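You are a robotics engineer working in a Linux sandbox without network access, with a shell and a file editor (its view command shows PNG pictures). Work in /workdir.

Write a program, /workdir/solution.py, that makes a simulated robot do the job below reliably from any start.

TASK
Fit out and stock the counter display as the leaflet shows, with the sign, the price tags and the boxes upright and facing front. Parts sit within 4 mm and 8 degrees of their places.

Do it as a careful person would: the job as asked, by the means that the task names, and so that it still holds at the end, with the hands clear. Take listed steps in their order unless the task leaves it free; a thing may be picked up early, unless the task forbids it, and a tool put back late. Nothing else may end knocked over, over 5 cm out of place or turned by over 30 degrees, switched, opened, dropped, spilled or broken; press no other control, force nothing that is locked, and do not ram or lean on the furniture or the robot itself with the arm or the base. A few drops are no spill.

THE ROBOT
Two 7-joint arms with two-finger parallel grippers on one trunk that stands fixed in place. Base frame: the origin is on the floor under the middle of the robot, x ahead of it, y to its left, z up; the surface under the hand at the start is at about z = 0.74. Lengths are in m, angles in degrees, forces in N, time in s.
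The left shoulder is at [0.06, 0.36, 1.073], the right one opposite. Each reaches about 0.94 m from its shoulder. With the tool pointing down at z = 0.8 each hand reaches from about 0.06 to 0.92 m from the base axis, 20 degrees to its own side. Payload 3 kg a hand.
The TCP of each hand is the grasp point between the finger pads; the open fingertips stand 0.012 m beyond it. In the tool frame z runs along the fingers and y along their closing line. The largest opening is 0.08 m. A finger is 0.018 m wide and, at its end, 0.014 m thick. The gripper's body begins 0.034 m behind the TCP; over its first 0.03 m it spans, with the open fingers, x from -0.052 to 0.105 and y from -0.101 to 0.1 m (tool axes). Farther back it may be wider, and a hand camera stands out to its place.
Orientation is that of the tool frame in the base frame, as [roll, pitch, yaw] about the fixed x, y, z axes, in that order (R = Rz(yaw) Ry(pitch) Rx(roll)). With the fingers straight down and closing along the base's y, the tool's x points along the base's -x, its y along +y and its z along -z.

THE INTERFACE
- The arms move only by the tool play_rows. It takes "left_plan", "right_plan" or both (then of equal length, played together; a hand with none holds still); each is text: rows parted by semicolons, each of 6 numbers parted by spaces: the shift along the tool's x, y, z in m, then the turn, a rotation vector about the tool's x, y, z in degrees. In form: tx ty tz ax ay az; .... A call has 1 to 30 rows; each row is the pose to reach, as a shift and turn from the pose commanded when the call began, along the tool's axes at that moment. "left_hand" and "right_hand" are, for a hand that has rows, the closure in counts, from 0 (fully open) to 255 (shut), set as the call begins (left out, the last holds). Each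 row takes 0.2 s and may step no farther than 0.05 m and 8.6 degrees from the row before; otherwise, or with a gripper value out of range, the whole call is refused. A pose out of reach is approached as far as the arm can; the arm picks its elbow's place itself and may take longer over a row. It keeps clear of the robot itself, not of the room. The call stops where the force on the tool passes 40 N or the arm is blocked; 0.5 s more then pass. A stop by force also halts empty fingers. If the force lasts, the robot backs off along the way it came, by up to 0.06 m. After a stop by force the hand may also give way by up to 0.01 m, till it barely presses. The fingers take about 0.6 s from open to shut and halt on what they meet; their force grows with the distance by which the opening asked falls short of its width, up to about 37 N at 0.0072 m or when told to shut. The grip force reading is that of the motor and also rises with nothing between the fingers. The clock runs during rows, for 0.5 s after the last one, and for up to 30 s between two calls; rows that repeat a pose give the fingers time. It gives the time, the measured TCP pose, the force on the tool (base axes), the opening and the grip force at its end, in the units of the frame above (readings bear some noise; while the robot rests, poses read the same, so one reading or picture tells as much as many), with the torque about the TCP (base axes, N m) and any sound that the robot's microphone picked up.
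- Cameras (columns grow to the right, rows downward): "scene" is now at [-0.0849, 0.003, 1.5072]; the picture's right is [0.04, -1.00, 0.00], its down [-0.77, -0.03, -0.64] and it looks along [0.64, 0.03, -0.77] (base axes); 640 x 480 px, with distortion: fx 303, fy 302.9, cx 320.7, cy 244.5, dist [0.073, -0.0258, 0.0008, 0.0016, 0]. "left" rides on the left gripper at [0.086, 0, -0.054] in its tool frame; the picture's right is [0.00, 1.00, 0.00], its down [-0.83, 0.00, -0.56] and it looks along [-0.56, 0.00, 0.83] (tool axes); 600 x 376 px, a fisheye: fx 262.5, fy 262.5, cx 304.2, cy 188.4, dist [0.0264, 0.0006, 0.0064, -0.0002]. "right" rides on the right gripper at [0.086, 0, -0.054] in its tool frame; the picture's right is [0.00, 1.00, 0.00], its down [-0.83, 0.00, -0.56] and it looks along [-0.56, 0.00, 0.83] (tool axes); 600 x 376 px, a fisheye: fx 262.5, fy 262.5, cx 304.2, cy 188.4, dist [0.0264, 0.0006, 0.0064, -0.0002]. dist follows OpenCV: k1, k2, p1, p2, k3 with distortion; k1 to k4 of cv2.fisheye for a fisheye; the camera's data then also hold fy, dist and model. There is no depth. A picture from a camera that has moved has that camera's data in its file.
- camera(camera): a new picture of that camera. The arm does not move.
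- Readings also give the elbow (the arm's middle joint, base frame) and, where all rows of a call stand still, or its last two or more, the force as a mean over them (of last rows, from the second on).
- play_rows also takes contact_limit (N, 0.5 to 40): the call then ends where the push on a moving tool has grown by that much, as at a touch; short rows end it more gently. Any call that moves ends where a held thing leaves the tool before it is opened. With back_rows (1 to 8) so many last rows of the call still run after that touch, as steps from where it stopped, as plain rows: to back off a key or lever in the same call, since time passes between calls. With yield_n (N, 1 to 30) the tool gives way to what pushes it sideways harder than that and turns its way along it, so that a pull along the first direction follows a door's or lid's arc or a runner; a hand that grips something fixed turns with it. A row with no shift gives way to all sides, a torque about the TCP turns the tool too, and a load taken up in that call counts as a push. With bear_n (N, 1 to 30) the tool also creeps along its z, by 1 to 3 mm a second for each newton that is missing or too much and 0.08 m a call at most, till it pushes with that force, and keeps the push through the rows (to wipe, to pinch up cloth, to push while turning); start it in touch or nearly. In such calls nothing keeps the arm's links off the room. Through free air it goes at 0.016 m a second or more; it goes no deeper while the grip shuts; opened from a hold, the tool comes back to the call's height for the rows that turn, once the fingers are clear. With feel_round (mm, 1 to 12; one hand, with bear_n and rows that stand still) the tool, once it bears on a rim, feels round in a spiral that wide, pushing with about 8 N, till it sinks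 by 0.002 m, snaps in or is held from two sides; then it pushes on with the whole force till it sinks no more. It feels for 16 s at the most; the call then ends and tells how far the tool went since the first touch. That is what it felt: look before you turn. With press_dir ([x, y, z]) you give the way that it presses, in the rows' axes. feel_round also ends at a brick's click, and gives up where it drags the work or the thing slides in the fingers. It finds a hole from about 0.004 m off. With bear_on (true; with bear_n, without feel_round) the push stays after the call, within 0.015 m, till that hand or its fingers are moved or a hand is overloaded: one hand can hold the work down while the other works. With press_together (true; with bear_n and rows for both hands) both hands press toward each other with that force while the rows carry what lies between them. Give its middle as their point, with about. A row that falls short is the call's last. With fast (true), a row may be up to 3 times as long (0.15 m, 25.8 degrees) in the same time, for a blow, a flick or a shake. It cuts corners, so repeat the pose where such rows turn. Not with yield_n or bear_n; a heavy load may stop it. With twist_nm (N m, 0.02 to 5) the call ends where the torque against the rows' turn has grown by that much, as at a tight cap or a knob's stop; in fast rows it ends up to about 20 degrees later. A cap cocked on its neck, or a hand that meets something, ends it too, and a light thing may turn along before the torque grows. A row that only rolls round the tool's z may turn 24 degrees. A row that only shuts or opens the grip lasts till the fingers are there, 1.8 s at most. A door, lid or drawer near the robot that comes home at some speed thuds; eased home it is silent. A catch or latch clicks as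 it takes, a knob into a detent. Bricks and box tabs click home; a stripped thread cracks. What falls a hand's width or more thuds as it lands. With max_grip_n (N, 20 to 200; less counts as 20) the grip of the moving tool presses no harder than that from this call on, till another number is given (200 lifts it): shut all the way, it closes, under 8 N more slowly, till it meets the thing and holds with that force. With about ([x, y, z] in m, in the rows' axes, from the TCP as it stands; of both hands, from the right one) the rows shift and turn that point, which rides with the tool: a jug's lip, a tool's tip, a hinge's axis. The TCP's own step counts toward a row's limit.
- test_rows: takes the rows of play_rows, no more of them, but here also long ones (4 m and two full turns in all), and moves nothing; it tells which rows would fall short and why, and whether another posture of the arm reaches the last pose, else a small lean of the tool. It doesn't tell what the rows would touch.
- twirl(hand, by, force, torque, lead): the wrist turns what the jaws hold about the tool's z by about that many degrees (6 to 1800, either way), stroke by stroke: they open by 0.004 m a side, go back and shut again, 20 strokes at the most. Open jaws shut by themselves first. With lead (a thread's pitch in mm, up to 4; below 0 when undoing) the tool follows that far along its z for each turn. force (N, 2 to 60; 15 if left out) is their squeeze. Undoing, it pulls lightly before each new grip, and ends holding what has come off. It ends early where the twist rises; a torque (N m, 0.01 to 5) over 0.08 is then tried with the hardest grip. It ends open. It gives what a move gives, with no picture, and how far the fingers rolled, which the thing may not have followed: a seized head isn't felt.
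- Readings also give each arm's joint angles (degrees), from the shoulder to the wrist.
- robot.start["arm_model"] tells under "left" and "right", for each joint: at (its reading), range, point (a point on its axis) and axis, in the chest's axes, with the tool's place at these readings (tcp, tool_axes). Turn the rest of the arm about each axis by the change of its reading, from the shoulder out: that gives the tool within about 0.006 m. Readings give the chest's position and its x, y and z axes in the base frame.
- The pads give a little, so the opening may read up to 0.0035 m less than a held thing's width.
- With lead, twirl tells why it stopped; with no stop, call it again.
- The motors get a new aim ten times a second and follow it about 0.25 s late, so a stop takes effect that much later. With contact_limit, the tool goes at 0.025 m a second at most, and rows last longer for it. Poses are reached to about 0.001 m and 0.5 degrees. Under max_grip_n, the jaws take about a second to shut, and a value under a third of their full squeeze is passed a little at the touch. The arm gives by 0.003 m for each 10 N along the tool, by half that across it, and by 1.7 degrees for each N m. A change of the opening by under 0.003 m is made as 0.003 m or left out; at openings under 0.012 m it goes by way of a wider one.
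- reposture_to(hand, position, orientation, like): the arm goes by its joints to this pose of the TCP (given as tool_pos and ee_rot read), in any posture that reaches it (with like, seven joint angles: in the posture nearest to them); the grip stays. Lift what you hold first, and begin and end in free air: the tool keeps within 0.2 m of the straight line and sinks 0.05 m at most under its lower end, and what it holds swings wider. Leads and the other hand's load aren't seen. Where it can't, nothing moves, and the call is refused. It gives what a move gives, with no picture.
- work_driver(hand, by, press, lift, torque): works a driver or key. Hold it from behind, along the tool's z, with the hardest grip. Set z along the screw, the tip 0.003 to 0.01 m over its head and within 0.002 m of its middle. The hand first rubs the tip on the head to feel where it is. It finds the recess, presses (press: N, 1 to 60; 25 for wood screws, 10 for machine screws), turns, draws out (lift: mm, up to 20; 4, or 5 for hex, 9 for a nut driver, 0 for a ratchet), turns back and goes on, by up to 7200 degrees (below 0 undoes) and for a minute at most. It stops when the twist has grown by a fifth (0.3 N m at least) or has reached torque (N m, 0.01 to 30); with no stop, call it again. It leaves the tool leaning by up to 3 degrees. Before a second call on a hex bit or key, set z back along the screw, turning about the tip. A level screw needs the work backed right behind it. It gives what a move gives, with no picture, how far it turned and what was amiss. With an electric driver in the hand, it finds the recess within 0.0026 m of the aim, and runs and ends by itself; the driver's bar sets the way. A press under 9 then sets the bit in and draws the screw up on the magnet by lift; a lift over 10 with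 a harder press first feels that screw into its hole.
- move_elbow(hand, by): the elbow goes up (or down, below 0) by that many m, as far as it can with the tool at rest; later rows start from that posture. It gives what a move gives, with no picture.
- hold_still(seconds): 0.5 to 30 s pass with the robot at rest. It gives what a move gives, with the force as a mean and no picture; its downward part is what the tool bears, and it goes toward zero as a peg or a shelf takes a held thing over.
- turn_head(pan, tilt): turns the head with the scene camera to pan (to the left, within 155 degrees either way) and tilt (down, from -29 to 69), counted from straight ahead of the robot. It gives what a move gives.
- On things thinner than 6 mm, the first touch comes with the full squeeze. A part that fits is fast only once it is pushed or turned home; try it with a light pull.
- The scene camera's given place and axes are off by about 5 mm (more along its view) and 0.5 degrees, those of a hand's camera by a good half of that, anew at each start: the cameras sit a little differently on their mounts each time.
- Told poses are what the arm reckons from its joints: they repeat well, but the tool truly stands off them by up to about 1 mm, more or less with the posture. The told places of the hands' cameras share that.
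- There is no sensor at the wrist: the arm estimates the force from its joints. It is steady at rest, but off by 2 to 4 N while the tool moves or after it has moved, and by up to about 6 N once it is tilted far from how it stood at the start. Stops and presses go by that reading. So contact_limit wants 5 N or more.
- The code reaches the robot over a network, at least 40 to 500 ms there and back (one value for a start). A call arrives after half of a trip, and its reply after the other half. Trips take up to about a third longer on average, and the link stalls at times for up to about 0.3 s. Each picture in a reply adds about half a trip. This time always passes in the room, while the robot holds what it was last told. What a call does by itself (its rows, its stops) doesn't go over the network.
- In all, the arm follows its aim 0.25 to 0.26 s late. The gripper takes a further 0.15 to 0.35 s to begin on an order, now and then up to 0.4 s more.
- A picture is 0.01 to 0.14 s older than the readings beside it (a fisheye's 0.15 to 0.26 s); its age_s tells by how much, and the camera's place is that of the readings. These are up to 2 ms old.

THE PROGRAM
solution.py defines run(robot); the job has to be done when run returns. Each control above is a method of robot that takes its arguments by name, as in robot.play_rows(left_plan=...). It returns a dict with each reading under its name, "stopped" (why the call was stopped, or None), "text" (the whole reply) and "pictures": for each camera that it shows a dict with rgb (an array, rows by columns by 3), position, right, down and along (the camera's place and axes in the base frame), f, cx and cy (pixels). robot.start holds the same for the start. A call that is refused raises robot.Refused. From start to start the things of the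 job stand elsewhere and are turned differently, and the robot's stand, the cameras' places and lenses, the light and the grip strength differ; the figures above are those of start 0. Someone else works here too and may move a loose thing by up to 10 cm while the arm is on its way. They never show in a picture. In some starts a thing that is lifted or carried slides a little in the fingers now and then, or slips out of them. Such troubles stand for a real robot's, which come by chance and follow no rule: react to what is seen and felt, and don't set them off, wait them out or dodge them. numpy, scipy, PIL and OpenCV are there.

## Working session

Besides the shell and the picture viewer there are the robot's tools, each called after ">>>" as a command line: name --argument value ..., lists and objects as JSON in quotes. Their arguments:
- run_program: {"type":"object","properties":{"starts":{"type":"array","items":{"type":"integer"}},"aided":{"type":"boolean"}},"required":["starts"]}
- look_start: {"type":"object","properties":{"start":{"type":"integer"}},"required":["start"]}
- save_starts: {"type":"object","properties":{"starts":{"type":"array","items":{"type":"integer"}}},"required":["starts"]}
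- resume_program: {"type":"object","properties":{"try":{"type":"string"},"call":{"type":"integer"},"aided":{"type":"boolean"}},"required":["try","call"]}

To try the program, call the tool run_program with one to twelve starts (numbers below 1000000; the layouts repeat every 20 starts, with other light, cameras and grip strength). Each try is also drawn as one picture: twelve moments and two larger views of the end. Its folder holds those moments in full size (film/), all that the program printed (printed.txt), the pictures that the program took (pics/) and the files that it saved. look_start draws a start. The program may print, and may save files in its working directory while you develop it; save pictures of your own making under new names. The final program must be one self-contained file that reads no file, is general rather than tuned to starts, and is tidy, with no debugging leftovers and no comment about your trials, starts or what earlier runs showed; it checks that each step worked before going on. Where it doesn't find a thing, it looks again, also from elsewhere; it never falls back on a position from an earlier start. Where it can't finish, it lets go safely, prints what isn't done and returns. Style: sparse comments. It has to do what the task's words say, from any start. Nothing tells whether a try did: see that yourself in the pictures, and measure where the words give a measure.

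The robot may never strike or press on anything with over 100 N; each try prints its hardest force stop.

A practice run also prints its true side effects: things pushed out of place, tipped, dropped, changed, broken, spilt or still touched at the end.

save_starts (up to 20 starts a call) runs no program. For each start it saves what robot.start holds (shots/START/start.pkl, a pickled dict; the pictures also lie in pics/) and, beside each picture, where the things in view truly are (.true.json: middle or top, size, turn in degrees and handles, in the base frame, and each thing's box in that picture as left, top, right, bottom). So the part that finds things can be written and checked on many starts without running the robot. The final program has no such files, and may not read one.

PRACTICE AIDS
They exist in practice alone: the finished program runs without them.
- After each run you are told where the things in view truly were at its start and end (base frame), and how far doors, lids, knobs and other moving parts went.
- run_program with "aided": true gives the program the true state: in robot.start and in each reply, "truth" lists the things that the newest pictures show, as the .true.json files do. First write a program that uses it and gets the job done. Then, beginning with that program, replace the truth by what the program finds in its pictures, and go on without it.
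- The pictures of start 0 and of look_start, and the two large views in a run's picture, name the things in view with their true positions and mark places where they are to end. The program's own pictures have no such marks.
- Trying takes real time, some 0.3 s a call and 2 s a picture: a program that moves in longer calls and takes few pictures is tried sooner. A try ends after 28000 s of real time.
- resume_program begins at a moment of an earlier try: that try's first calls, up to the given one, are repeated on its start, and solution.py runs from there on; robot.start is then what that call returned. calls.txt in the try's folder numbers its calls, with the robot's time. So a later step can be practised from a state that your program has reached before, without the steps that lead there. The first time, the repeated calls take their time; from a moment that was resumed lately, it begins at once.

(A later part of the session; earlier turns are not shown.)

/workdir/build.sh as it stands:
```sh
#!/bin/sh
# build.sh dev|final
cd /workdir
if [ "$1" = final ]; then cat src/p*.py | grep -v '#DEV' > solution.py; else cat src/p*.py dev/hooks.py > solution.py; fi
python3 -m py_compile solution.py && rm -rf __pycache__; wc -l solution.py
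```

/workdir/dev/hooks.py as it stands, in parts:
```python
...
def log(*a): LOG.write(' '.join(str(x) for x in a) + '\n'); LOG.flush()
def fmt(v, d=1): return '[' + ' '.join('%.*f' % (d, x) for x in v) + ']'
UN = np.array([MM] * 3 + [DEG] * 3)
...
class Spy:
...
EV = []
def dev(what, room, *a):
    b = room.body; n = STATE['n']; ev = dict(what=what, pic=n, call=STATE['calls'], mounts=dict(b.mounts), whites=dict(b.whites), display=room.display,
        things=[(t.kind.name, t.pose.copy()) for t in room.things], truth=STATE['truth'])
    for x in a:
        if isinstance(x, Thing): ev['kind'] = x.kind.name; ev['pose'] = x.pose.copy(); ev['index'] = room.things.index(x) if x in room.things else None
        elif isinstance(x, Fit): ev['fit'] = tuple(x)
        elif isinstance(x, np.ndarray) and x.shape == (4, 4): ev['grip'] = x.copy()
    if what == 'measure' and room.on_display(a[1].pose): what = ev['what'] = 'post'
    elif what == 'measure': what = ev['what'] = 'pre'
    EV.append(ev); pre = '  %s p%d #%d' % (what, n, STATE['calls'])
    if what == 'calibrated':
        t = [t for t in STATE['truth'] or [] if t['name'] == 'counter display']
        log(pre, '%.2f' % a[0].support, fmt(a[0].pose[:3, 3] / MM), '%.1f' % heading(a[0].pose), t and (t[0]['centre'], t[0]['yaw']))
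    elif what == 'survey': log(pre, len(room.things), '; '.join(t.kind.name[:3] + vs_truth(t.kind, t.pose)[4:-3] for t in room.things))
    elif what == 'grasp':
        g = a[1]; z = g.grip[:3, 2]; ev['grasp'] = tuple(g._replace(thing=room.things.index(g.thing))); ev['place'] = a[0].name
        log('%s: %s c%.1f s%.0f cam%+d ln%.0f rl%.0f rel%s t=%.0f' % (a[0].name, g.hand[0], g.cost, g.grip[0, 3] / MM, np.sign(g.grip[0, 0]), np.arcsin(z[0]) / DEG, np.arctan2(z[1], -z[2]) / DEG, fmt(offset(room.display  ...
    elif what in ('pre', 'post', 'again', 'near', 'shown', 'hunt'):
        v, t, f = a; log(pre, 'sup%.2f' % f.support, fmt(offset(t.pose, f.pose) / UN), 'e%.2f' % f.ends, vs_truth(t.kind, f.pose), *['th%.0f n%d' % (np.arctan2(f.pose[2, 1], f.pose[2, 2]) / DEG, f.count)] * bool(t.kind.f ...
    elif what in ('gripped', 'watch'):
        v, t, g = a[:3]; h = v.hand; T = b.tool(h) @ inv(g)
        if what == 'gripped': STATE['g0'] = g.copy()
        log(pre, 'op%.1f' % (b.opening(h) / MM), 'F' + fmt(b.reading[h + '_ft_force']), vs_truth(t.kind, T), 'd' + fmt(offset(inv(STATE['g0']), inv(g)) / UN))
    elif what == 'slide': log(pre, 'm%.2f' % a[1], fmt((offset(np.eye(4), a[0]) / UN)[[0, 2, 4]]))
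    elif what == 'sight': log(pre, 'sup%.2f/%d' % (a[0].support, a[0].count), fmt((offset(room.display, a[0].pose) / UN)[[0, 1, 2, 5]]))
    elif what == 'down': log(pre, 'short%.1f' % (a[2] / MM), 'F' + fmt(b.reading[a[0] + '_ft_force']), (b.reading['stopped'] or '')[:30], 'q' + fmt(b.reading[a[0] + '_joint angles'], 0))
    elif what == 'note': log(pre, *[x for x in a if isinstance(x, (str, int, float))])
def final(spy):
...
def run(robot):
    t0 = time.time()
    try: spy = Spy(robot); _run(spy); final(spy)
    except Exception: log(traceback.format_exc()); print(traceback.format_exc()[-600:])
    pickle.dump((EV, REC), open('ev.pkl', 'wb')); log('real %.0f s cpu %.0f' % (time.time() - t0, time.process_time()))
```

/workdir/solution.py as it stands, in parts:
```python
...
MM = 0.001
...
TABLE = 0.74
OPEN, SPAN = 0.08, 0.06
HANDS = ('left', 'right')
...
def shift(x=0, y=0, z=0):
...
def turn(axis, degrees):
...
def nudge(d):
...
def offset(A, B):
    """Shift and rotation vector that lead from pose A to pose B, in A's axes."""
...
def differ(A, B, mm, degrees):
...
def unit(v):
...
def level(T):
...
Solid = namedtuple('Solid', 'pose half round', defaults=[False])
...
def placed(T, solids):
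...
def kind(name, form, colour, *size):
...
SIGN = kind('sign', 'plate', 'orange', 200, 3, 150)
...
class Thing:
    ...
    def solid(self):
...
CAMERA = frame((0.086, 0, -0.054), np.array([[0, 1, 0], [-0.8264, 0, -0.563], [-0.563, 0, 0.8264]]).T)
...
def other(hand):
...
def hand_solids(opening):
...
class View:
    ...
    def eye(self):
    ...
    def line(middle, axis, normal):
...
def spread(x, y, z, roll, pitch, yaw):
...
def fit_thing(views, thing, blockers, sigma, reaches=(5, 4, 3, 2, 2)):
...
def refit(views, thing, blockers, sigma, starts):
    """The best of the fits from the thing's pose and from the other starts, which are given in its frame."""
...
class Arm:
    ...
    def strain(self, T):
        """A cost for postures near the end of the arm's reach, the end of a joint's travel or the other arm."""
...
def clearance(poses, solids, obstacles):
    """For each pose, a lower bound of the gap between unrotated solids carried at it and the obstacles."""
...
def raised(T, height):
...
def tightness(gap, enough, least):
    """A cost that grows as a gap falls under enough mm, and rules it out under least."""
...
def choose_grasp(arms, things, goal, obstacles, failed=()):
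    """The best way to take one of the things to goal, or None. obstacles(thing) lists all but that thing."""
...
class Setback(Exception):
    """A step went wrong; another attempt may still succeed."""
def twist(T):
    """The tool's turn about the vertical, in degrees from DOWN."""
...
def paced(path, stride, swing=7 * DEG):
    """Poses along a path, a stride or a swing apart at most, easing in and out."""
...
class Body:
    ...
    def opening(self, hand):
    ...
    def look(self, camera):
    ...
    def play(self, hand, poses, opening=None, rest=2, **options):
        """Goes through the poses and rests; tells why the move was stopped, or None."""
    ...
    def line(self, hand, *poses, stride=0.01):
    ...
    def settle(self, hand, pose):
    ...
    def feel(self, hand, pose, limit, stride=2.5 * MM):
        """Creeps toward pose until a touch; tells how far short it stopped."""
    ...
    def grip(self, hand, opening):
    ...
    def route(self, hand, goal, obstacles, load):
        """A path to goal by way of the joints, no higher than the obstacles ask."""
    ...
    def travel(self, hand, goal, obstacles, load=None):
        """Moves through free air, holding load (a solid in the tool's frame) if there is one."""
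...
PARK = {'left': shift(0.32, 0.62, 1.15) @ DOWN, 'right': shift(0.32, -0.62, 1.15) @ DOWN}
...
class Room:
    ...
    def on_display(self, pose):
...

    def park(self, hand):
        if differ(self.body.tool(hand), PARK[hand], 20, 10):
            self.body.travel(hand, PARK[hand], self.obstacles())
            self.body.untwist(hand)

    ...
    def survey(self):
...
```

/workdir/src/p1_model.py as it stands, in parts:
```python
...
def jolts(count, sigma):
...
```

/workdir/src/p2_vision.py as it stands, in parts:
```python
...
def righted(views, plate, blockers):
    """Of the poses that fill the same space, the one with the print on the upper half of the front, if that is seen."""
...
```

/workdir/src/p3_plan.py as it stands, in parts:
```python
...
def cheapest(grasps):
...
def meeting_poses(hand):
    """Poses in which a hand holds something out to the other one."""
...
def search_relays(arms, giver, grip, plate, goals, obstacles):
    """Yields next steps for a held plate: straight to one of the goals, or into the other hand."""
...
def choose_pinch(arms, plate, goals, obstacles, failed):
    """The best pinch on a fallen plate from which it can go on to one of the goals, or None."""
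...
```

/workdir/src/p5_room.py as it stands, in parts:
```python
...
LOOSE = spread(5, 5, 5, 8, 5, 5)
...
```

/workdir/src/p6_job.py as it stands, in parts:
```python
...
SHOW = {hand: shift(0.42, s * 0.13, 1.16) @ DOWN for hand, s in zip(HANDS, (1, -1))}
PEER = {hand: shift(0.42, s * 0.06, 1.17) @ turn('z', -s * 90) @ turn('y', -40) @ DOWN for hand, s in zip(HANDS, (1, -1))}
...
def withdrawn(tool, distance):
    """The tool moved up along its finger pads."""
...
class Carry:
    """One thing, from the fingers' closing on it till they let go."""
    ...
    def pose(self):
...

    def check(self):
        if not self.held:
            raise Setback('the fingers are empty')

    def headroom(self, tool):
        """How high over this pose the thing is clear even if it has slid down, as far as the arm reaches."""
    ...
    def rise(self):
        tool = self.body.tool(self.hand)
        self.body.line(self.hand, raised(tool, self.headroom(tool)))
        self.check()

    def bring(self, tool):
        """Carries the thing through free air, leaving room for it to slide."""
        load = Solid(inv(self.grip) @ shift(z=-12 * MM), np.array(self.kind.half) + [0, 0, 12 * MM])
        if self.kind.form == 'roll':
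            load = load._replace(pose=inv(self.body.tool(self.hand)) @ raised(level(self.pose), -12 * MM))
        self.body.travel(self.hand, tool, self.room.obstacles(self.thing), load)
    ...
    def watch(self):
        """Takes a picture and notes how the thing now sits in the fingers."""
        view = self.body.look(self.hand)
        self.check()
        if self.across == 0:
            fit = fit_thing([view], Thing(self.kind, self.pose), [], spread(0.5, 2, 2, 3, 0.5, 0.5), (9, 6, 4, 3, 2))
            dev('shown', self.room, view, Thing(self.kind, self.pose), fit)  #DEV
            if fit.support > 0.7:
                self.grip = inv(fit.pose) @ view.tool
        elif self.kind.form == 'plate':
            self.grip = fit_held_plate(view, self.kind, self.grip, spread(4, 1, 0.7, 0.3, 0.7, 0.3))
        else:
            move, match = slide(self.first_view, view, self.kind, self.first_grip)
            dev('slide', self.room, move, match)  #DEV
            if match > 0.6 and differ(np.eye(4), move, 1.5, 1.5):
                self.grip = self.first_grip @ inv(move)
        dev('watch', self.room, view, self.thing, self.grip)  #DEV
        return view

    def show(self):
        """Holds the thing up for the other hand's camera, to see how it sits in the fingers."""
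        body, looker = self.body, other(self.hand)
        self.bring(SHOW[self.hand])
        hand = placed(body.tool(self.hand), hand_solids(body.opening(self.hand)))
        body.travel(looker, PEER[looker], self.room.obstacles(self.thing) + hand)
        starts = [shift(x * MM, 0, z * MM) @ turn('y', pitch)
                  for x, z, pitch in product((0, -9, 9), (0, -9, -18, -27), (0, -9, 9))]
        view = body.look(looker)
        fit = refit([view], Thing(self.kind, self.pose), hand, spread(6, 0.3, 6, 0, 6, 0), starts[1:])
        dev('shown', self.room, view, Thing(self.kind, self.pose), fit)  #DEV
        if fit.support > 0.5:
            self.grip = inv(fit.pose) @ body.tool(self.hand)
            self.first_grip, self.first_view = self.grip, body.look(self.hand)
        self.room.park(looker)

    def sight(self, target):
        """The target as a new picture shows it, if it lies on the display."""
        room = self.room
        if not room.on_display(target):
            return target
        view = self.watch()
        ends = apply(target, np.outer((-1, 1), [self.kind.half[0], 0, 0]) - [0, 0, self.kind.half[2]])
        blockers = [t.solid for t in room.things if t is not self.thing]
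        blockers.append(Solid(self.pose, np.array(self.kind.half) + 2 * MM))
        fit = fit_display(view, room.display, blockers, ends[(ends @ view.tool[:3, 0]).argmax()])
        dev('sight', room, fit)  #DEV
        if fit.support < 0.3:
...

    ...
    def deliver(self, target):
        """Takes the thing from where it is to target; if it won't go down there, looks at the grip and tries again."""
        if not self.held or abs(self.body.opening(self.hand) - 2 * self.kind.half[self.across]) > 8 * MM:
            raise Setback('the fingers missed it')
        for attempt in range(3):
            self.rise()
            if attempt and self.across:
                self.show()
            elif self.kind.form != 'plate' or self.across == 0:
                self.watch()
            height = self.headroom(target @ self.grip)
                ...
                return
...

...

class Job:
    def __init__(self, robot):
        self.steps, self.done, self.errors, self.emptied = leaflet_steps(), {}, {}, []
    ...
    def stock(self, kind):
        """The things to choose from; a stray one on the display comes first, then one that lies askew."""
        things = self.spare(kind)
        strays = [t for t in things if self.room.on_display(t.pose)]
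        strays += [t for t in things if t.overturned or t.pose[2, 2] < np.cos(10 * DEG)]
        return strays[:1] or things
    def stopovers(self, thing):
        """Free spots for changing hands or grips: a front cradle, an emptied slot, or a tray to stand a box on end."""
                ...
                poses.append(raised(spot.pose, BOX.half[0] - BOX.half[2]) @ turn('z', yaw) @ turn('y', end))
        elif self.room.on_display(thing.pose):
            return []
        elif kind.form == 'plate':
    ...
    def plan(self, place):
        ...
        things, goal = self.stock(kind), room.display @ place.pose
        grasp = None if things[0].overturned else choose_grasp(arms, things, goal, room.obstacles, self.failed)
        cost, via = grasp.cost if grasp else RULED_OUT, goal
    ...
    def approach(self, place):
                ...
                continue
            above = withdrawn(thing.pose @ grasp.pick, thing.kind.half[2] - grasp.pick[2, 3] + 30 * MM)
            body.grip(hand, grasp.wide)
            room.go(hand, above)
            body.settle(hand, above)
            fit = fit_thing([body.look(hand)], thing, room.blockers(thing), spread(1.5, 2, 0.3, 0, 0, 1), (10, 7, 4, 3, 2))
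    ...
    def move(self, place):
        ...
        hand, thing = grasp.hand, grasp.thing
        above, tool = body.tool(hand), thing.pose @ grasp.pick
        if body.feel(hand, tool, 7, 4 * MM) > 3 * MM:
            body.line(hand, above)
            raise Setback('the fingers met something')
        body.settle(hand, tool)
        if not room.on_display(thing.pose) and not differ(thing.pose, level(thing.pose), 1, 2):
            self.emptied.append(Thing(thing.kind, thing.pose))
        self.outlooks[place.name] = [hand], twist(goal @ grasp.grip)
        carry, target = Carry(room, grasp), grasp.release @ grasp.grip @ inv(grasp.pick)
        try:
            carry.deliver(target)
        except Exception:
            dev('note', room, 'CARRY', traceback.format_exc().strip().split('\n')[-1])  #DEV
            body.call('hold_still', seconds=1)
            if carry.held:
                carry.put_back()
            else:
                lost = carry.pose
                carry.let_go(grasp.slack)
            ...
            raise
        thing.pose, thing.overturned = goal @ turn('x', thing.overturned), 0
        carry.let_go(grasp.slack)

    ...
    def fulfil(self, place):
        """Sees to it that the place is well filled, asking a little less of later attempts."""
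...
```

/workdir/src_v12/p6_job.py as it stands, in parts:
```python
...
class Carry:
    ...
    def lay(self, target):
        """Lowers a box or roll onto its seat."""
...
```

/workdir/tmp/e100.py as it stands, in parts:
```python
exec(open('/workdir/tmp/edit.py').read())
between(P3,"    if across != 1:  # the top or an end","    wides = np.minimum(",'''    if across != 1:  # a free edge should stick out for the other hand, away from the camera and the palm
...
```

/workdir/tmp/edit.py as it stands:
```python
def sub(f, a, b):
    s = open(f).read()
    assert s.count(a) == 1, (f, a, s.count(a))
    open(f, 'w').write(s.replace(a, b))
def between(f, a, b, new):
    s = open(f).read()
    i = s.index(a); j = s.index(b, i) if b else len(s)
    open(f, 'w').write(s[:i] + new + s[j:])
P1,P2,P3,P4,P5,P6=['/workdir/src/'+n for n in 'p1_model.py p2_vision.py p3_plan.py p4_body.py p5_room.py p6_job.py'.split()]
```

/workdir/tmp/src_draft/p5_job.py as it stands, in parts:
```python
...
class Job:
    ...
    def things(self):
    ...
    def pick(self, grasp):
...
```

```bash
cd /workdir; cat > tmp/e101.py <<'EOF'
exec(open('/workdir/tmp/edit.py').read())
sub(P5,'''    def park(self, hand):
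        if differ(self.body.tool(hand), PARK[hand], 20, 10):
            self.body.travel(hand, PARK[hand], self.obstacles())
''','''    def park(self, hand, more_obstacles=()):
        if differ(self.body.tool(hand), PARK[hand], 20, 10):
            self.body.travel(hand, PARK[hand], [*self.obstacles(), *more_obstacles])
''')
sub(P6,'''    def check(self):
        if not self.held:
            raise Setback('the fingers are empty')
''','''    def solids(self):
        return placed(self.body.tool(self.hand), hand_solids(self.body.opening(self.hand)))

    def check(self):
        if not self.held:
            raise Setback('the fingers are empty')
        if abs(self.body.opening(self.hand) - 2 * self.kind.half[self.across]) > 8 * MM:
            raise Setback('the fingers hold it wrongly')
''')
between(P6,"        if self.across == 0:\n","        elif self.kind.form == 'plate':","")
sub(P6,"        elif self.kind.form == 'plate':\n            self.grip = fit_held","        if self.kind.form == 'plate':\n            self.grip = fit_held")
between(P6,"    def show(self):","    def sight(",'''    def locate(self, view):
        """Notes how the thing sits in the fingers, from a picture of its side."""
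        starts = [shift(x * MM, 0, z * MM) @ turn('y', pitch)
                  for x, z, pitch in product((0, -9, 9), (0, -9, -18, -27), (0, -9, 9))]
        fit = refit([view], Thing(self.kind, self.pose), self.solids(), spread(6, 0.3, 6, 0, 6, 0), starts[1:])
        dev('shown', self.room, view, Thing(self.kind, self.pose), fit)  #DEV
        if fit.support > 0.5:
            self.grip = inv(fit.pose) @ self.body.tool(self.hand)
            self.first_grip, self.first_view = self.grip, self.body.look(self.hand)

    def show(self, tool):
        """Holds the thing up at this pose for the other hand's camera."""
        looker = other(self.hand)
        self.bring(tool)
        self.body.travel(looker, PEER[looker], self.room.obstacles(self.thing) + self.solids())
        self.locate(self.body.look(looker))
        self.room.park(looker)

''')
sub(P6,'''        if not self.held or abs(self.body.opening(self.hand) - 2 * self.kind.half[self.across]) > 8 * MM:
            raise Setback('the fingers missed it')
        for attempt in range(3):
            self.rise()
            if attempt and self.across:
                self.show()
            elif self.kind.form != 'plate' or self.across == 0:
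''','''        self.check()
        for attempt in range(3):
            self.rise()
            if attempt:
                self.show(SHOW[self.hand])
            elif self.kind.form != 'plate':
''')
sub(P6,'''class Job:
''','''class Rescue(Carry):
    """A fallen plate, which may have to change hands before it can be stood upright."""

    def __init__(self, room, grasp):
        super().__init__(room, grasp)
        self.grip, self.origin = grasp.grip, self.body.tool(self.hand)

    def locate(self, view):
        views = [view]
        if self.across == 1:
            super().locate(view)
        else:
            views.append(self.body.look(self.hand))
            fit = refit(views, Thing(self.kind, self.pose), self.solids(), LOOSE, jolts(20, LOOSE))
            dev('shown', self.room, view, Thing(self.kind, self.pose), fit)  #DEV
            if fit.support > 0.6:
                self.grip = inv(fit.pose) @ self.body.tool(self.hand)
        self.grip = inv(righted(views, Thing(self.kind, self.pose), self.solids())) @ self.body.tool(self.hand)

    def examine(self):
        """Shows the other hand's camera each face that the own one can't see."""
        tools, looker = meeting_poses(self.hand), PEER[other(self.hand)]
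        plates, obstacles = tools @ inv(self.grip), self.room.obstacles(self.thing) + placed(looker, hand_solids(OPEN))
        gap = np.minimum(clearance(tools, hand_solids(OPEN), obstacles),
                         clearance(plates, [self.thing.solid._replace(pose=np.eye(4))], obstacles))
        cost = self.body.arms[self.hand].strain(tools) + tightness(gap, 40, 15)
        facing = (unit((looker @ CAMERA)[:3, 3] - plates[:, :3, 3]) * plates[:, :3, 1]).sum(1)
        for face in (-1, 1) if self.across == 1 else [np.sign(self.grip[1, 2])]:
            self.show(tools[np.argmin(cost - 8 * face * facing)])

    def pass_on(self, relay):
        """Holds the plate out, and lets the other hand take it by its faces."""
        room, body, giver, taker = self.room, self.body, self.hand, relay.hand
        self.bring(relay.meeting)
        body.grip(taker, 2 * self.kind.half[1] + 20 * MM)
        ready = self.pose @ relay.grip @ shift(z=-60 * MM)
        body.travel(taker, ready, room.obstacles(self.thing) + self.solids() + [Thing(self.kind, self.pose).solid])
        views = [body.look(hand) for hand in HANDS]
        fit = fit_thing(views, Thing(self.kind, self.pose), self.solids(), spread(2, 2, 2, 3, 2, 2), (9, 6, 4, 3, 2))
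        dev('shown', room, views[0], Thing(self.kind, self.pose), fit)  #DEV
        tool = (fit.pose if fit.support > 0.6 else self.pose) @ relay.grip
        body.settle(taker, tool @ shift(z=-40 * MM))
        if body.feel(taker, tool, 7, 4 * MM) < 3 * MM:
            body.grip(taker, 0)
        dev('note', room, 'TAKER', fmt(offset(tool, body.tool(taker)) / UN), body.opening(taker), fmt(body.reading[taker + '_ft_force']), fmt(body.reading[giver + '_ft_force']))  #DEV
        taken = 0.8 * self.kind.half[1] < body.opening(taker) < 2 * self.kind.half[1] + 3 * MM
        if taken:
            self.hand, self.grip, self.across = taker, relay.grip, 1
        idle = other(self.hand)
        body.grip(idle, min(body.opening(idle) + 16 * MM, OPEN))
        body.line(idle, body.tool(idle) @ shift(z=-0.09))
        room.park(idle, self.solids())
        self.check()
        self.show(SHOW[self.hand]) if taken else self.examine()

    def stand_up(self, goals):
        """Passes the plate from hand to hand till it can go into a slot; tells which of the goals that is."""
        self.rise()
        self.examine()
        for _ in range(5):
            obstacles = self.room.obstacles(self.thing)
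            relay = cheapest(search_relays(self.body.arms, self.hand, self.grip, self.thing, goals, obstacles))
            dev('note', self.room, 'RELAY', relay and '%s c%.1f %s %s %s' % (relay.hand, relay.cost, fmt(relay.grip[:3, 3] / MM, 0), fmt(relay.grip[:3, 2], 2), relay.meeting is None))  #DEV
            if not relay:
                break
            if relay.meeting is None:
                self.grip = relay.grip
                return relay.goal
            self.pass_on(relay)
        raise Setback('it cannot be turned upright')

    def let_go(self, _):
        super().let_go(min(self.body.opening(self.hand) + 12 * MM, OPEN))

    def put_back(self):
        """Lays the plate down where it lay."""
        with suppress(Setback):
            self.bring(raised(self.origin, 0.1))
        self.body.feel(self.hand, raised(self.body.tool(self.hand), TABLE - self.pose[2, 3]), 7)
        self.thing.pose = self.pose
        self.let_go(OPEN)


class Job:
''')
sub(P6,"        strays = [t for t in things if self.room.on_display(t.pose)]\n","        strays = [t for t in things if t.fallen or self.room.on_display(t.pose)]\n")
sub(P6,"        elif self.room.on_display(thing.pose):\n            return []","        elif self.room.on_display(thing.pose) and not thing.fallen:\n            return []")
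sub(P6,'''        grasp = None if things[0].overturned else choose_grasp(''','''        if things[0].fallen:
            goals = [goal] + self.stopovers(things[0])[-1:]
            grasp = choose_pinch(arms, things[0], goals, room.obstacles(things[0]), self.failed)
            if not grasp:
                raise Setback('no hand can lift it')
            return grasp, goal
        grasp = None if things[0].overturned else choose_grasp(''')
sub(P6,'''            above = withdrawn(thing.pose @ grasp.pick, thing.kind.half[2] - grasp.pick[2, 3] + 30 * MM)
''','''            above = withdrawn(thing.pose @ grasp.pick, thing.kind.half[2] - grasp.pick[2, 3] + 30 * MM)
            if thing.fallen:
                above = thing.pose @ grasp.pick @ shift(z=-45 * MM)
''')
between(P6,"        above, tool = body.tool(hand), thing.pose @ grasp.pick\n","        except Exception:\n",'''        above, tool = body.tool(hand), thing.pose @ grasp.pick
        deeper = 2.5 * MM * thing.fallen  # so that the fingertips get right down to what it lies on
        if body.feel(hand, tool @ shift(z=deeper), 7, 4 * MM) > 3 * MM + deeper:
            body.line(hand, above)
            raise Setback('the fingers met something')
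        if thing.fallen:
            dev('note', room, 'PINCH', fmt(offset(tool, body.tool(hand)) / UN), fmt(body.reading[hand + '_ft_force']))  #DEV
            carry = Rescue(room, grasp)
        else:
            body.settle(hand, tool)
            if not room.on_display(thing.pose) and not differ(thing.pose, level(thing.pose), 1, 2):
                self.emptied.append(Thing(thing.kind, thing.pose))
            carry, target = Carry(room, grasp), grasp.release @ grasp.grip @ inv(grasp.pick)
        try:
            if thing.fallen:
                goal = target = carry.stand_up([goal] + self.stopovers(thing)[-1:])
            carry.deliver(target)
''')
sub(P6,'''        thing.pose, thing.overturned = goal @ turn('x', thing.overturned), 0
''','''        thing.pose, thing.overturned, thing.fallen = goal @ turn('x', thing.overturned), 0, False
        self.outlooks[place.name] = [carry.hand], twist(body.tool(carry.hand))
''')
s=open('/workdir/dev/hooks.py').read()
s=s.replace("fmt(offset(room.display @ a[0].pose, g.release)[1:3] / MM, 0)","fmt(offset(room.display @ a[0].pose, g.release)[1:3] / MM, 0) if g.release is not None else 'PINCH ax%d %s %s' % (g.side, fmt(g.pick[:3, 3] / MM, 0), fmt(g.pick[:3, 2], 2))")
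open('/workdir/dev/hooks.py','w').write(s)
EOF
python3 tmp/e101.py
cat > dev/drops2.py <<'EOF'


# ================= practice harness: let plates fall on purpose, then let the real recovery run
DROP = np.random.default_rng(int(time.time() * 1000) % 100000)
def drop_somewhere(carry, target):
    body, hand = carry.body, carry.hand
    phase = DROP.choice(3, p=[0.08, 0.82, 0.1]); tool = body.tool(hand)
    if phase == 0: body.line(hand, raised(tool, DROP.uniform(0.6, 1) * carry.headroom(tool)))
    else:
        carry.rise(); above = raised(target @ carry.grip, carry.headroom(target @ carry.grip))
        load = Solid(inv(carry.grip) @ shift(z=-12 * MM), np.array(carry.kind.half) + [0, 0, 12 * MM])
        rows = paced(body.route(hand, above, carry.room.obstacles(carry.thing), load), 0.042)
        k = len(rows) if phase == 2 else DROP.integers(2, max(len(rows) - 2, 3))
        body.play(hand, rows[:k])
        if phase == 2: body.line(hand, raised(above, -DROP.uniform(0, 0.035)) @ nudge(np.r_[DROP.normal(size=2) * 0.005, 0, 0, 0, 0]))
        else:
            body.play(hand, rows[k:k + 3], 0.02, rest=2); body.grip(hand, 0); return phase
    body.grip(hand, 0.02); body.grip(hand, 0); return phase
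def collect(job):
    room, body = job.room, job.body; room.survey(); plain = Carry.deliver; result = []
    for place in job.steps[:7]:
        todo = [place.kind != SIGN and DROP.random() < 0.6]
        def deliver(carry, target):
            if todo[0]:
                todo[0] = False; log('DROP', drop_somewhere(carry, target), '#%d' % STATE['calls']); raise Setback('dropped')
            return plain(carry, target)
        Carry.deliver = deliver; dropped = todo[0]
        try: job.fulfil(place); ok = True
        except Stuck as s: log('STUCK', s); ok = False; job.done[place.name] = (job.stock(place.kind) or [None])[0]
        if dropped: result.append((place.name, ok)); log('RESULT', place.name, ok, '#%d' % STATE['calls'])
    for hand in HANDS: room.park(hand)
    print(result)
def run(robot):
    try: spy = Spy(robot); collect(Job(spy)); final(spy)
    except Exception: log(traceback.format_exc()); print(traceback.format_exc()[-300:])
    pickle.dump((EV, REC), open('ev.pkl', 'wb'))
EOF
./build.sh dev; cat dev/drops2.py >> solution.py; python3 -m pyflakes solution.py 2>/dev/null | head; grep -n "outlooks" src/p6_job.py
```

```text
2187 solution.py
285:        self.failed, self.way, self.outlooks = [], None, {}
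402:        self.outlooks[place.name] = [carry.hand], twist(body.tool(carry.hand))
487:                if not self.room.confirm(thing, *self.outlooks.get(place.name, (HANDS, 0))):
```

```bash
cd /workdir; cat > tmp/e102.py <<'EOF'
exec(open('/workdir/tmp/edit.py').read())
sub(P6,'''            raise Setback('the fingers are empty')
        if abs(self.body.opening(self.hand) - 2 * self.kind.half[self.across]) > 8 * MM:
            raise Setback('the fingers hold it wrongly')
''','''            raise Setback('the fingers are empty')

    def check_width(self):
        if not self.held or abs(self.body.opening(self.hand) - 2 * self.kind.half[self.across]) > 8 * MM:
            raise Setback('the fingers missed it')
''')
sub(P6,'''        self.check()
        for attempt in range(3):''','''        self.check_width()
        for attempt in range(3):''')
sub(P6,'''        self.grip, self.origin = grasp.grip, self.body.tool(self.hand)
''','''        self.grip, self.origin = grasp.grip, self.body.tool(self.hand)

    def check(self):
        self.check_width()
''')
sub(P6,'''        self.rise()
        self.examine()
''','''        self.check()
        self.rise()
        self.examine()
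''')
EOF
python3 tmp/e102.py; ./build.sh dev; cat dev/drops2.py >> solution.py
```

```text
2193 solution.py
```

>>> run_program --starts '[1,2,3,10]' --aided true

```text
start 1: the program ran to its end; ended at 1779 s after 721 calls; force stops 1, the hardest at 40 N; side effects: none; picture: runs/059_start1/film.png
truly, at the start (base frame, m): counter display middle [0.605, 0.03, 0.797], turned -95.0 degrees; white price tag middle [0.304, -0.023, 0.779], turned -92.0 degrees; red price tag middle [0.313, 0.196, 0.779], turned -92.0 degrees; yellow price tag middle [0.3, -0.133, 0.779], turned -92.0 degrees; green price tag middle [0.309, 0.087, 0.779], turned -92.0 degrees; shelf divider middle [0.371, 0.204, 0.784], turned -92.0 degrees; shelf divider middle [0.357, -0.146, 0.784], turned -92.0 degrees; header sign middle [0.364, 0.029, 0.825], turned -92.0 degrees; mini cling film roll middle [0.432, 0.364, 0.767], turned 2.0 degrees; mini cling film roll middle [0.432, 0.452, 0.767], turned -2.0 degrees; mini cling film roll middle [0.432, 0.54, 0.767], turned 1.0 degrees; mini cling film box middle [0.657, 0.343, 0.766], turned 1.0 degrees; mini cling film box middle [0.657, 0.418, 0.766], turned -1.0 degrees; mini cling film box middle [0.657, 0.493, 0.766], turned 0.0 degrees; mini cling film box middle [0.657, 0.568, 0.766], turned -2.0 degrees; snack bag roll middle [0.513, -0.305, 0.767], turned -176.0 degrees
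truly, at the end (base frame, m): counter display middle [0.606, 0.031, 0.797], turned -95.0 degrees; white price tag middle [0.47, 0.155, 0.777], turned -95.0 degrees; red price tag middle [0.451, -0.069, 0.777], turned -95.0 degrees; yellow price tag middle [0.617, 0.142, 0.838], turned -95.0 degrees; green price tag middle [0.514, -0.021, 0.775], turned -95.0 degrees; shelf divider middle [0.533, 0.038, 0.798], turned -5.0 degrees; shelf divider middle [0.681, 0.025, 0.859], turned -5.0 degrees; header sign middle [0.752, 0.018, 0.9], turned -95.0 degrees; mini cling film roll middle [0.432, 0.364, 0.767], turned 2.0 degrees; mini cling film roll middle [0.432, 0.452, 0.767], turned -2.0 degrees; mini cling film roll middle [0.432, 0.54, 0.767], turned 1.0 degrees; mini cling film box middle [0.657, 0.343, 0.766], turned 1.0 degrees; mini cling film box middle [0.657, 0.418, 0.766], turned -1.0 degrees; mini cling film box middle [0.657, 0.493, 0.766], turned 0.0 degrees; mini cling film box middle [0.657, 0.568, 0.766], turned -2.0 degrees; snack bag roll middle [0.513, -0.305, 0.767], turned -176.0 degrees
yellow tag: dropped
yellow tag: the fingers missed it
green tag: dropped
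green tag: no hand can lift it
green tag: no hand can lift it
green tag: no hand can lift it
green tag: no hand can lift it
green tag: no hand can lift it
green tag: no hand can lift it
green tag: no hand can lift it
green tag: no hand can lift it
green tag: no hand can lift it
[('yellow tag', True), ('green tag', False)]

start 2: the program ran to its end; ended at 3373 s after 1281 calls; force stops 0; side effects: rs ticket white on the floor; picture: runs/059_start2/film.png
truly, at the start (base frame, m): counter display middle [0.611, 0.172, 0.797], turned -91.0 degrees; white price tag middle [0.335, 0.139, 0.779], turned -91.0 degrees; red price tag middle [0.339, 0.359, 0.779], turned -91.0 degrees; yellow price tag middle [0.333, 0.029, 0.779], turned -91.0 degrees; green price tag middle [0.337, 0.249, 0.779], turned -91.0 degrees; shelf divider middle [0.397, 0.368, 0.784], turned -91.0 degrees; shelf divider middle [0.391, 0.018, 0.784], turned -91.0 degrees; header sign middle [0.394, 0.193, 0.825], turned -91.0 degrees; mini cling film roll middle [0.437, 0.518, 0.767], turned 3.0 degrees; mini cling film roll middle [0.436, 0.606, 0.767], turned -1.0 degrees; mini cling film roll middle [0.436, 0.694, 0.767], turned 2.0 degrees; mini cling film box middle [0.662, 0.5, 0.766], turned 2.0 degrees; mini cling film box middle [0.662, 0.575, 0.766], turned 0.0 degrees; mini cling film box middle [0.661, 0.65, 0.766], turned 1.0 degrees; mini cling film box middle [0.66, 0.725, 0.766], turned -1.0 degrees; snack bag roll middle [0.459, -0.159, 0.767], turned -179.0 degrees
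truly, at the end (base frame, m): counter display middle [0.611, 0.172, 0.797], turned -91.0 degrees; white price tag middle [0.365, -0.071, 0.001], turned 92.0 degrees; red price tag middle [0.338, 0.359, 0.779], turned -91.0 degrees; yellow price tag middle [0.616, 0.284, 0.838], turned -91.0 degrees; green price tag middle [0.61, 0.059, 0.838], turned -91.0 degrees; shelf divider middle [0.686, 0.17, 0.859], turned -1.0 degrees; shelf divider middle [0.427, 0.144, 0.759], turned -91.0 degrees; header sign middle [0.756, 0.167, 0.9], turned -91.0 degrees; mini cling film roll middle [0.437, 0.518, 0.767], turned 3.0 degrees; mini cling film roll middle [0.436, 0.606, 0.767], turned -1.0 degrees; mini cling film roll middle [0.436, 0.694, 0.767], turned 2.0 degrees; mini cling film box middle [0.662, 0.5, 0.766], turned 2.0 degrees; mini cling film box middle [0.662, 0.575, 0.766], turned 0.0 degrees; mini cling film box middle [0.661, 0.65, 0.766], turned 1.0 degrees; mini cling film box middle [0.66, 0.725, 0.766], turned -1.0 degrees; snack bag roll middle [0.459, -0.159, 0.767], turned -179.0 degrees
upper divider: dropped
lower divider: dropped
lower divider: no hand can lift it
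lower divider: no hand can lift it
lower divider: no hand can lift it
lower divider: no hand can lift it
lower divider: no hand can lift it
lower divider: no hand can lift it
lower divider: no hand can lift it
lower divider: no hand can lift it
lower divider: no hand can lift it
sign: stopped in row 7 (left hand): the held thing left the tool; the commanded pose is now the measured one
green tag: dropped
green tag: stopped in row 3 (right hand): the held thing left the tool; the commanded pose is now the measured one
green tag: no hand can lift it
green tag: no hand can lift it
green tag: no hand can lift it
white tag: dropped
white tag: the right arm fell short
white tag: the right arm fell short
white tag: the right arm fell short
white tag: the right arm fell short
white tag: the right arm fell short
white tag: the right arm fell short
white tag: the right arm fell short
white tag: the right arm fell short
white tag: the right arm fell short
red tag: the right arm fell short
red tag: the right arm fell short
red tag: the right arm fell short
red tag: the right arm fell short
red tag: the right arm fell short
red tag: the right arm fell short
red tag: the right arm fell short
red tag: the right arm fell short
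red tag: the right arm fell short
red tag: the right arm fell short
^
  File "solution.py", line 1247, in travel
    self.follow(hand, self.route(hand, goal, obstacles, load), 0.042)
    ~~~~~~~~~~~^^^^^^^^^^^^^^^^^^^^^^^^^^^^^^^^^^^^^^^^^^^^^^^^^^^^^^
  File "solution.py", line 1201, in follow
    raise Setback(stopped)
<run_path>.Setback: the right arm fell short

start 3: the program ran to its end; ended at 2270 s after 951 calls; force stops 0; side effects: rs ticket yellow on the floor; picture: runs/059_start3/film.png
truly, at the start (base frame, m): counter display middle [0.675, 0.076, 0.797], turned -90.0 degrees; white price tag middle [0.371, 0.005, 0.779], turned -94.0 degrees; red price tag middle [0.385, 0.224, 0.779], turned -94.0 degrees; yellow price tag middle [0.364, -0.105, 0.779], turned -94.0 degrees; green price tag middle [0.378, 0.115, 0.779], turned -94.0 degrees; shelf divider middle [0.443, 0.231, 0.784], turned -94.0 degrees; shelf divider middle [0.421, -0.119, 0.784], turned -94.0 degrees; header sign middle [0.432, 0.056, 0.825], turned -94.0 degrees; mini cling film roll middle [0.47, 0.405, 0.767], turned 6.0 degrees; mini cling film roll middle [0.465, 0.492, 0.767], turned 2.0 degrees; mini cling film roll middle [0.459, 0.58, 0.767], turned 5.0 degrees; mini cling film box middle [0.696, 0.398, 0.766], turned 5.0 degrees; mini cling film box middle [0.691, 0.473, 0.766], turned 3.0 degrees; mini cling film box middle [0.687, 0.548, 0.766], turned 4.0 degrees; mini cling film box middle [0.682, 0.623, 0.766], turned 2.0 degrees; snack bag roll middle [0.529, -0.272, 0.767], turned -178.0 degrees
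truly, at the end (base frame, m): counter display middle [0.675, 0.076, 0.797], turned -90.0 degrees; white price tag middle [0.478, 0.013, 0.747], turned -93.0 degrees; red price tag middle [0.53, -0.036, 0.777], turned 90.0 degrees; yellow price tag middle [0.509, 0.06, 0.001], turned -69.0 degrees; green price tag middle [0.678, -0.037, 0.838], turned -90.0 degrees; shelf divider middle [0.749, 0.077, 0.859], turned 0.0 degrees; shelf divider middle [0.602, 0.076, 0.798], turned -180.0 degrees; header sign middle [0.823, 0.076, 0.9], turned -90.0 degrees; mini cling film roll middle [0.47, 0.405, 0.767], turned 6.0 degrees; mini cling film roll middle [0.465, 0.492, 0.767], turned 2.0 degrees; mini cling film roll middle [0.459, 0.58, 0.767], turned 5.0 degrees; mini cling film box middle [0.696, 0.398, 0.766], turned 5.0 degrees; mini cling film box middle [0.691, 0.473, 0.766], turned 3.0 degrees; mini cling film box middle [0.687, 0.548, 0.766], turned 4.0 degrees; mini cling film box middle [0.682, 0.623, 0.766], turned 2.0 degrees; snack bag roll middle [0.529, -0.272, 0.767], turned -178.0 degrees
upper divider: dropped
lower divider: dropped
yellow tag: dropped
green tag: dropped
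white tag: dropped
red tag: dropped
[('upper divider', True), ('lower divider', True), ('yellow tag', False), ('green tag', True), ('white tag', False), ('red tag', True)]

start 10: the program ran to its end; ended at 1549 s after 683 calls; force stops 0; side effects: none; picture: runs/059_start10/film.png
truly, at the start (base frame, m): counter display middle [0.613, 0.019, 0.797], turned -93.0 degrees; white price tag middle [0.327, -0.029, 0.779], turned -90.0 degrees; red price tag middle [0.329, 0.191, 0.779], turned -90.0 degrees; yellow price tag middle [0.327, -0.139, 0.779], turned -90.0 degrees; green price tag middle [0.328, 0.081, 0.779], turned -90.0 degrees; shelf divider middle [0.387, 0.201, 0.784], turned -90.0 degrees; shelf divider middle [0.385, -0.149, 0.784], turned -90.0 degrees; header sign middle [0.386, 0.026, 0.825], turned -90.0 degrees; mini cling film roll middle [0.4, 0.379, 0.767], turned 0.0 degrees; mini cling film roll middle [0.403, 0.467, 0.767], turned -4.0 degrees; mini cling film roll middle [0.407, 0.555, 0.767], turned -1.0 degrees; mini cling film box middle [0.624, 0.351, 0.766], turned -1.0 degrees; mini cling film box middle [0.627, 0.426, 0.766], turned -3.0 degrees; mini cling film box middle [0.63, 0.501, 0.766], turned -2.0 degrees; mini cling film box middle [0.632, 0.576, 0.766], turned -4.0 degrees; snack bag roll middle [0.5, -0.33, 0.767], turned -177.0 degrees
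truly, at the end (base frame, m): counter display middle [0.613, 0.019, 0.797], turned -93.0 degrees; white price tag middle [0.46, 0.113, 0.769], turned -92.0 degrees; red price tag middle [0.462, -0.086, 0.777], turned -93.0 degrees; yellow price tag middle [0.62, 0.13, 0.838], turned -93.0 degrees; green price tag middle [0.609, -0.094, 0.838], turned -93.0 degrees; shelf divider middle [0.54, 0.022, 0.798], turned -3.0 degrees; shelf divider middle [0.687, 0.016, 0.859], turned 177.0 degrees; header sign middle [0.76, 0.011, 0.9], turned -93.0 degrees; mini cling film roll middle [0.4, 0.379, 0.767], turned 0.0 degrees; mini cling film roll middle [0.403, 0.467, 0.767], turned -4.0 degrees; mini cling film roll middle [0.407, 0.555, 0.767], turned -1.0 degrees; mini cling film box middle [0.624, 0.351, 0.766], turned -1.0 degrees; mini cling film box middle [0.627, 0.426, 0.766], turned -3.0 degrees; mini cling film box middle [0.63, 0.501, 0.766], turned -2.0 degrees; mini cling film box middle [0.632, 0.576, 0.766], turned -4.0 degrees; snack bag roll middle [0.5, -0.33, 0.767], turned -177.0 degrees
lower divider: dropped
green tag: dropped
white tag: dropped
red tag: dropped
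[('lower divider', True), ('green tag', True), ('white tag', False), ('red tag', True)]
```

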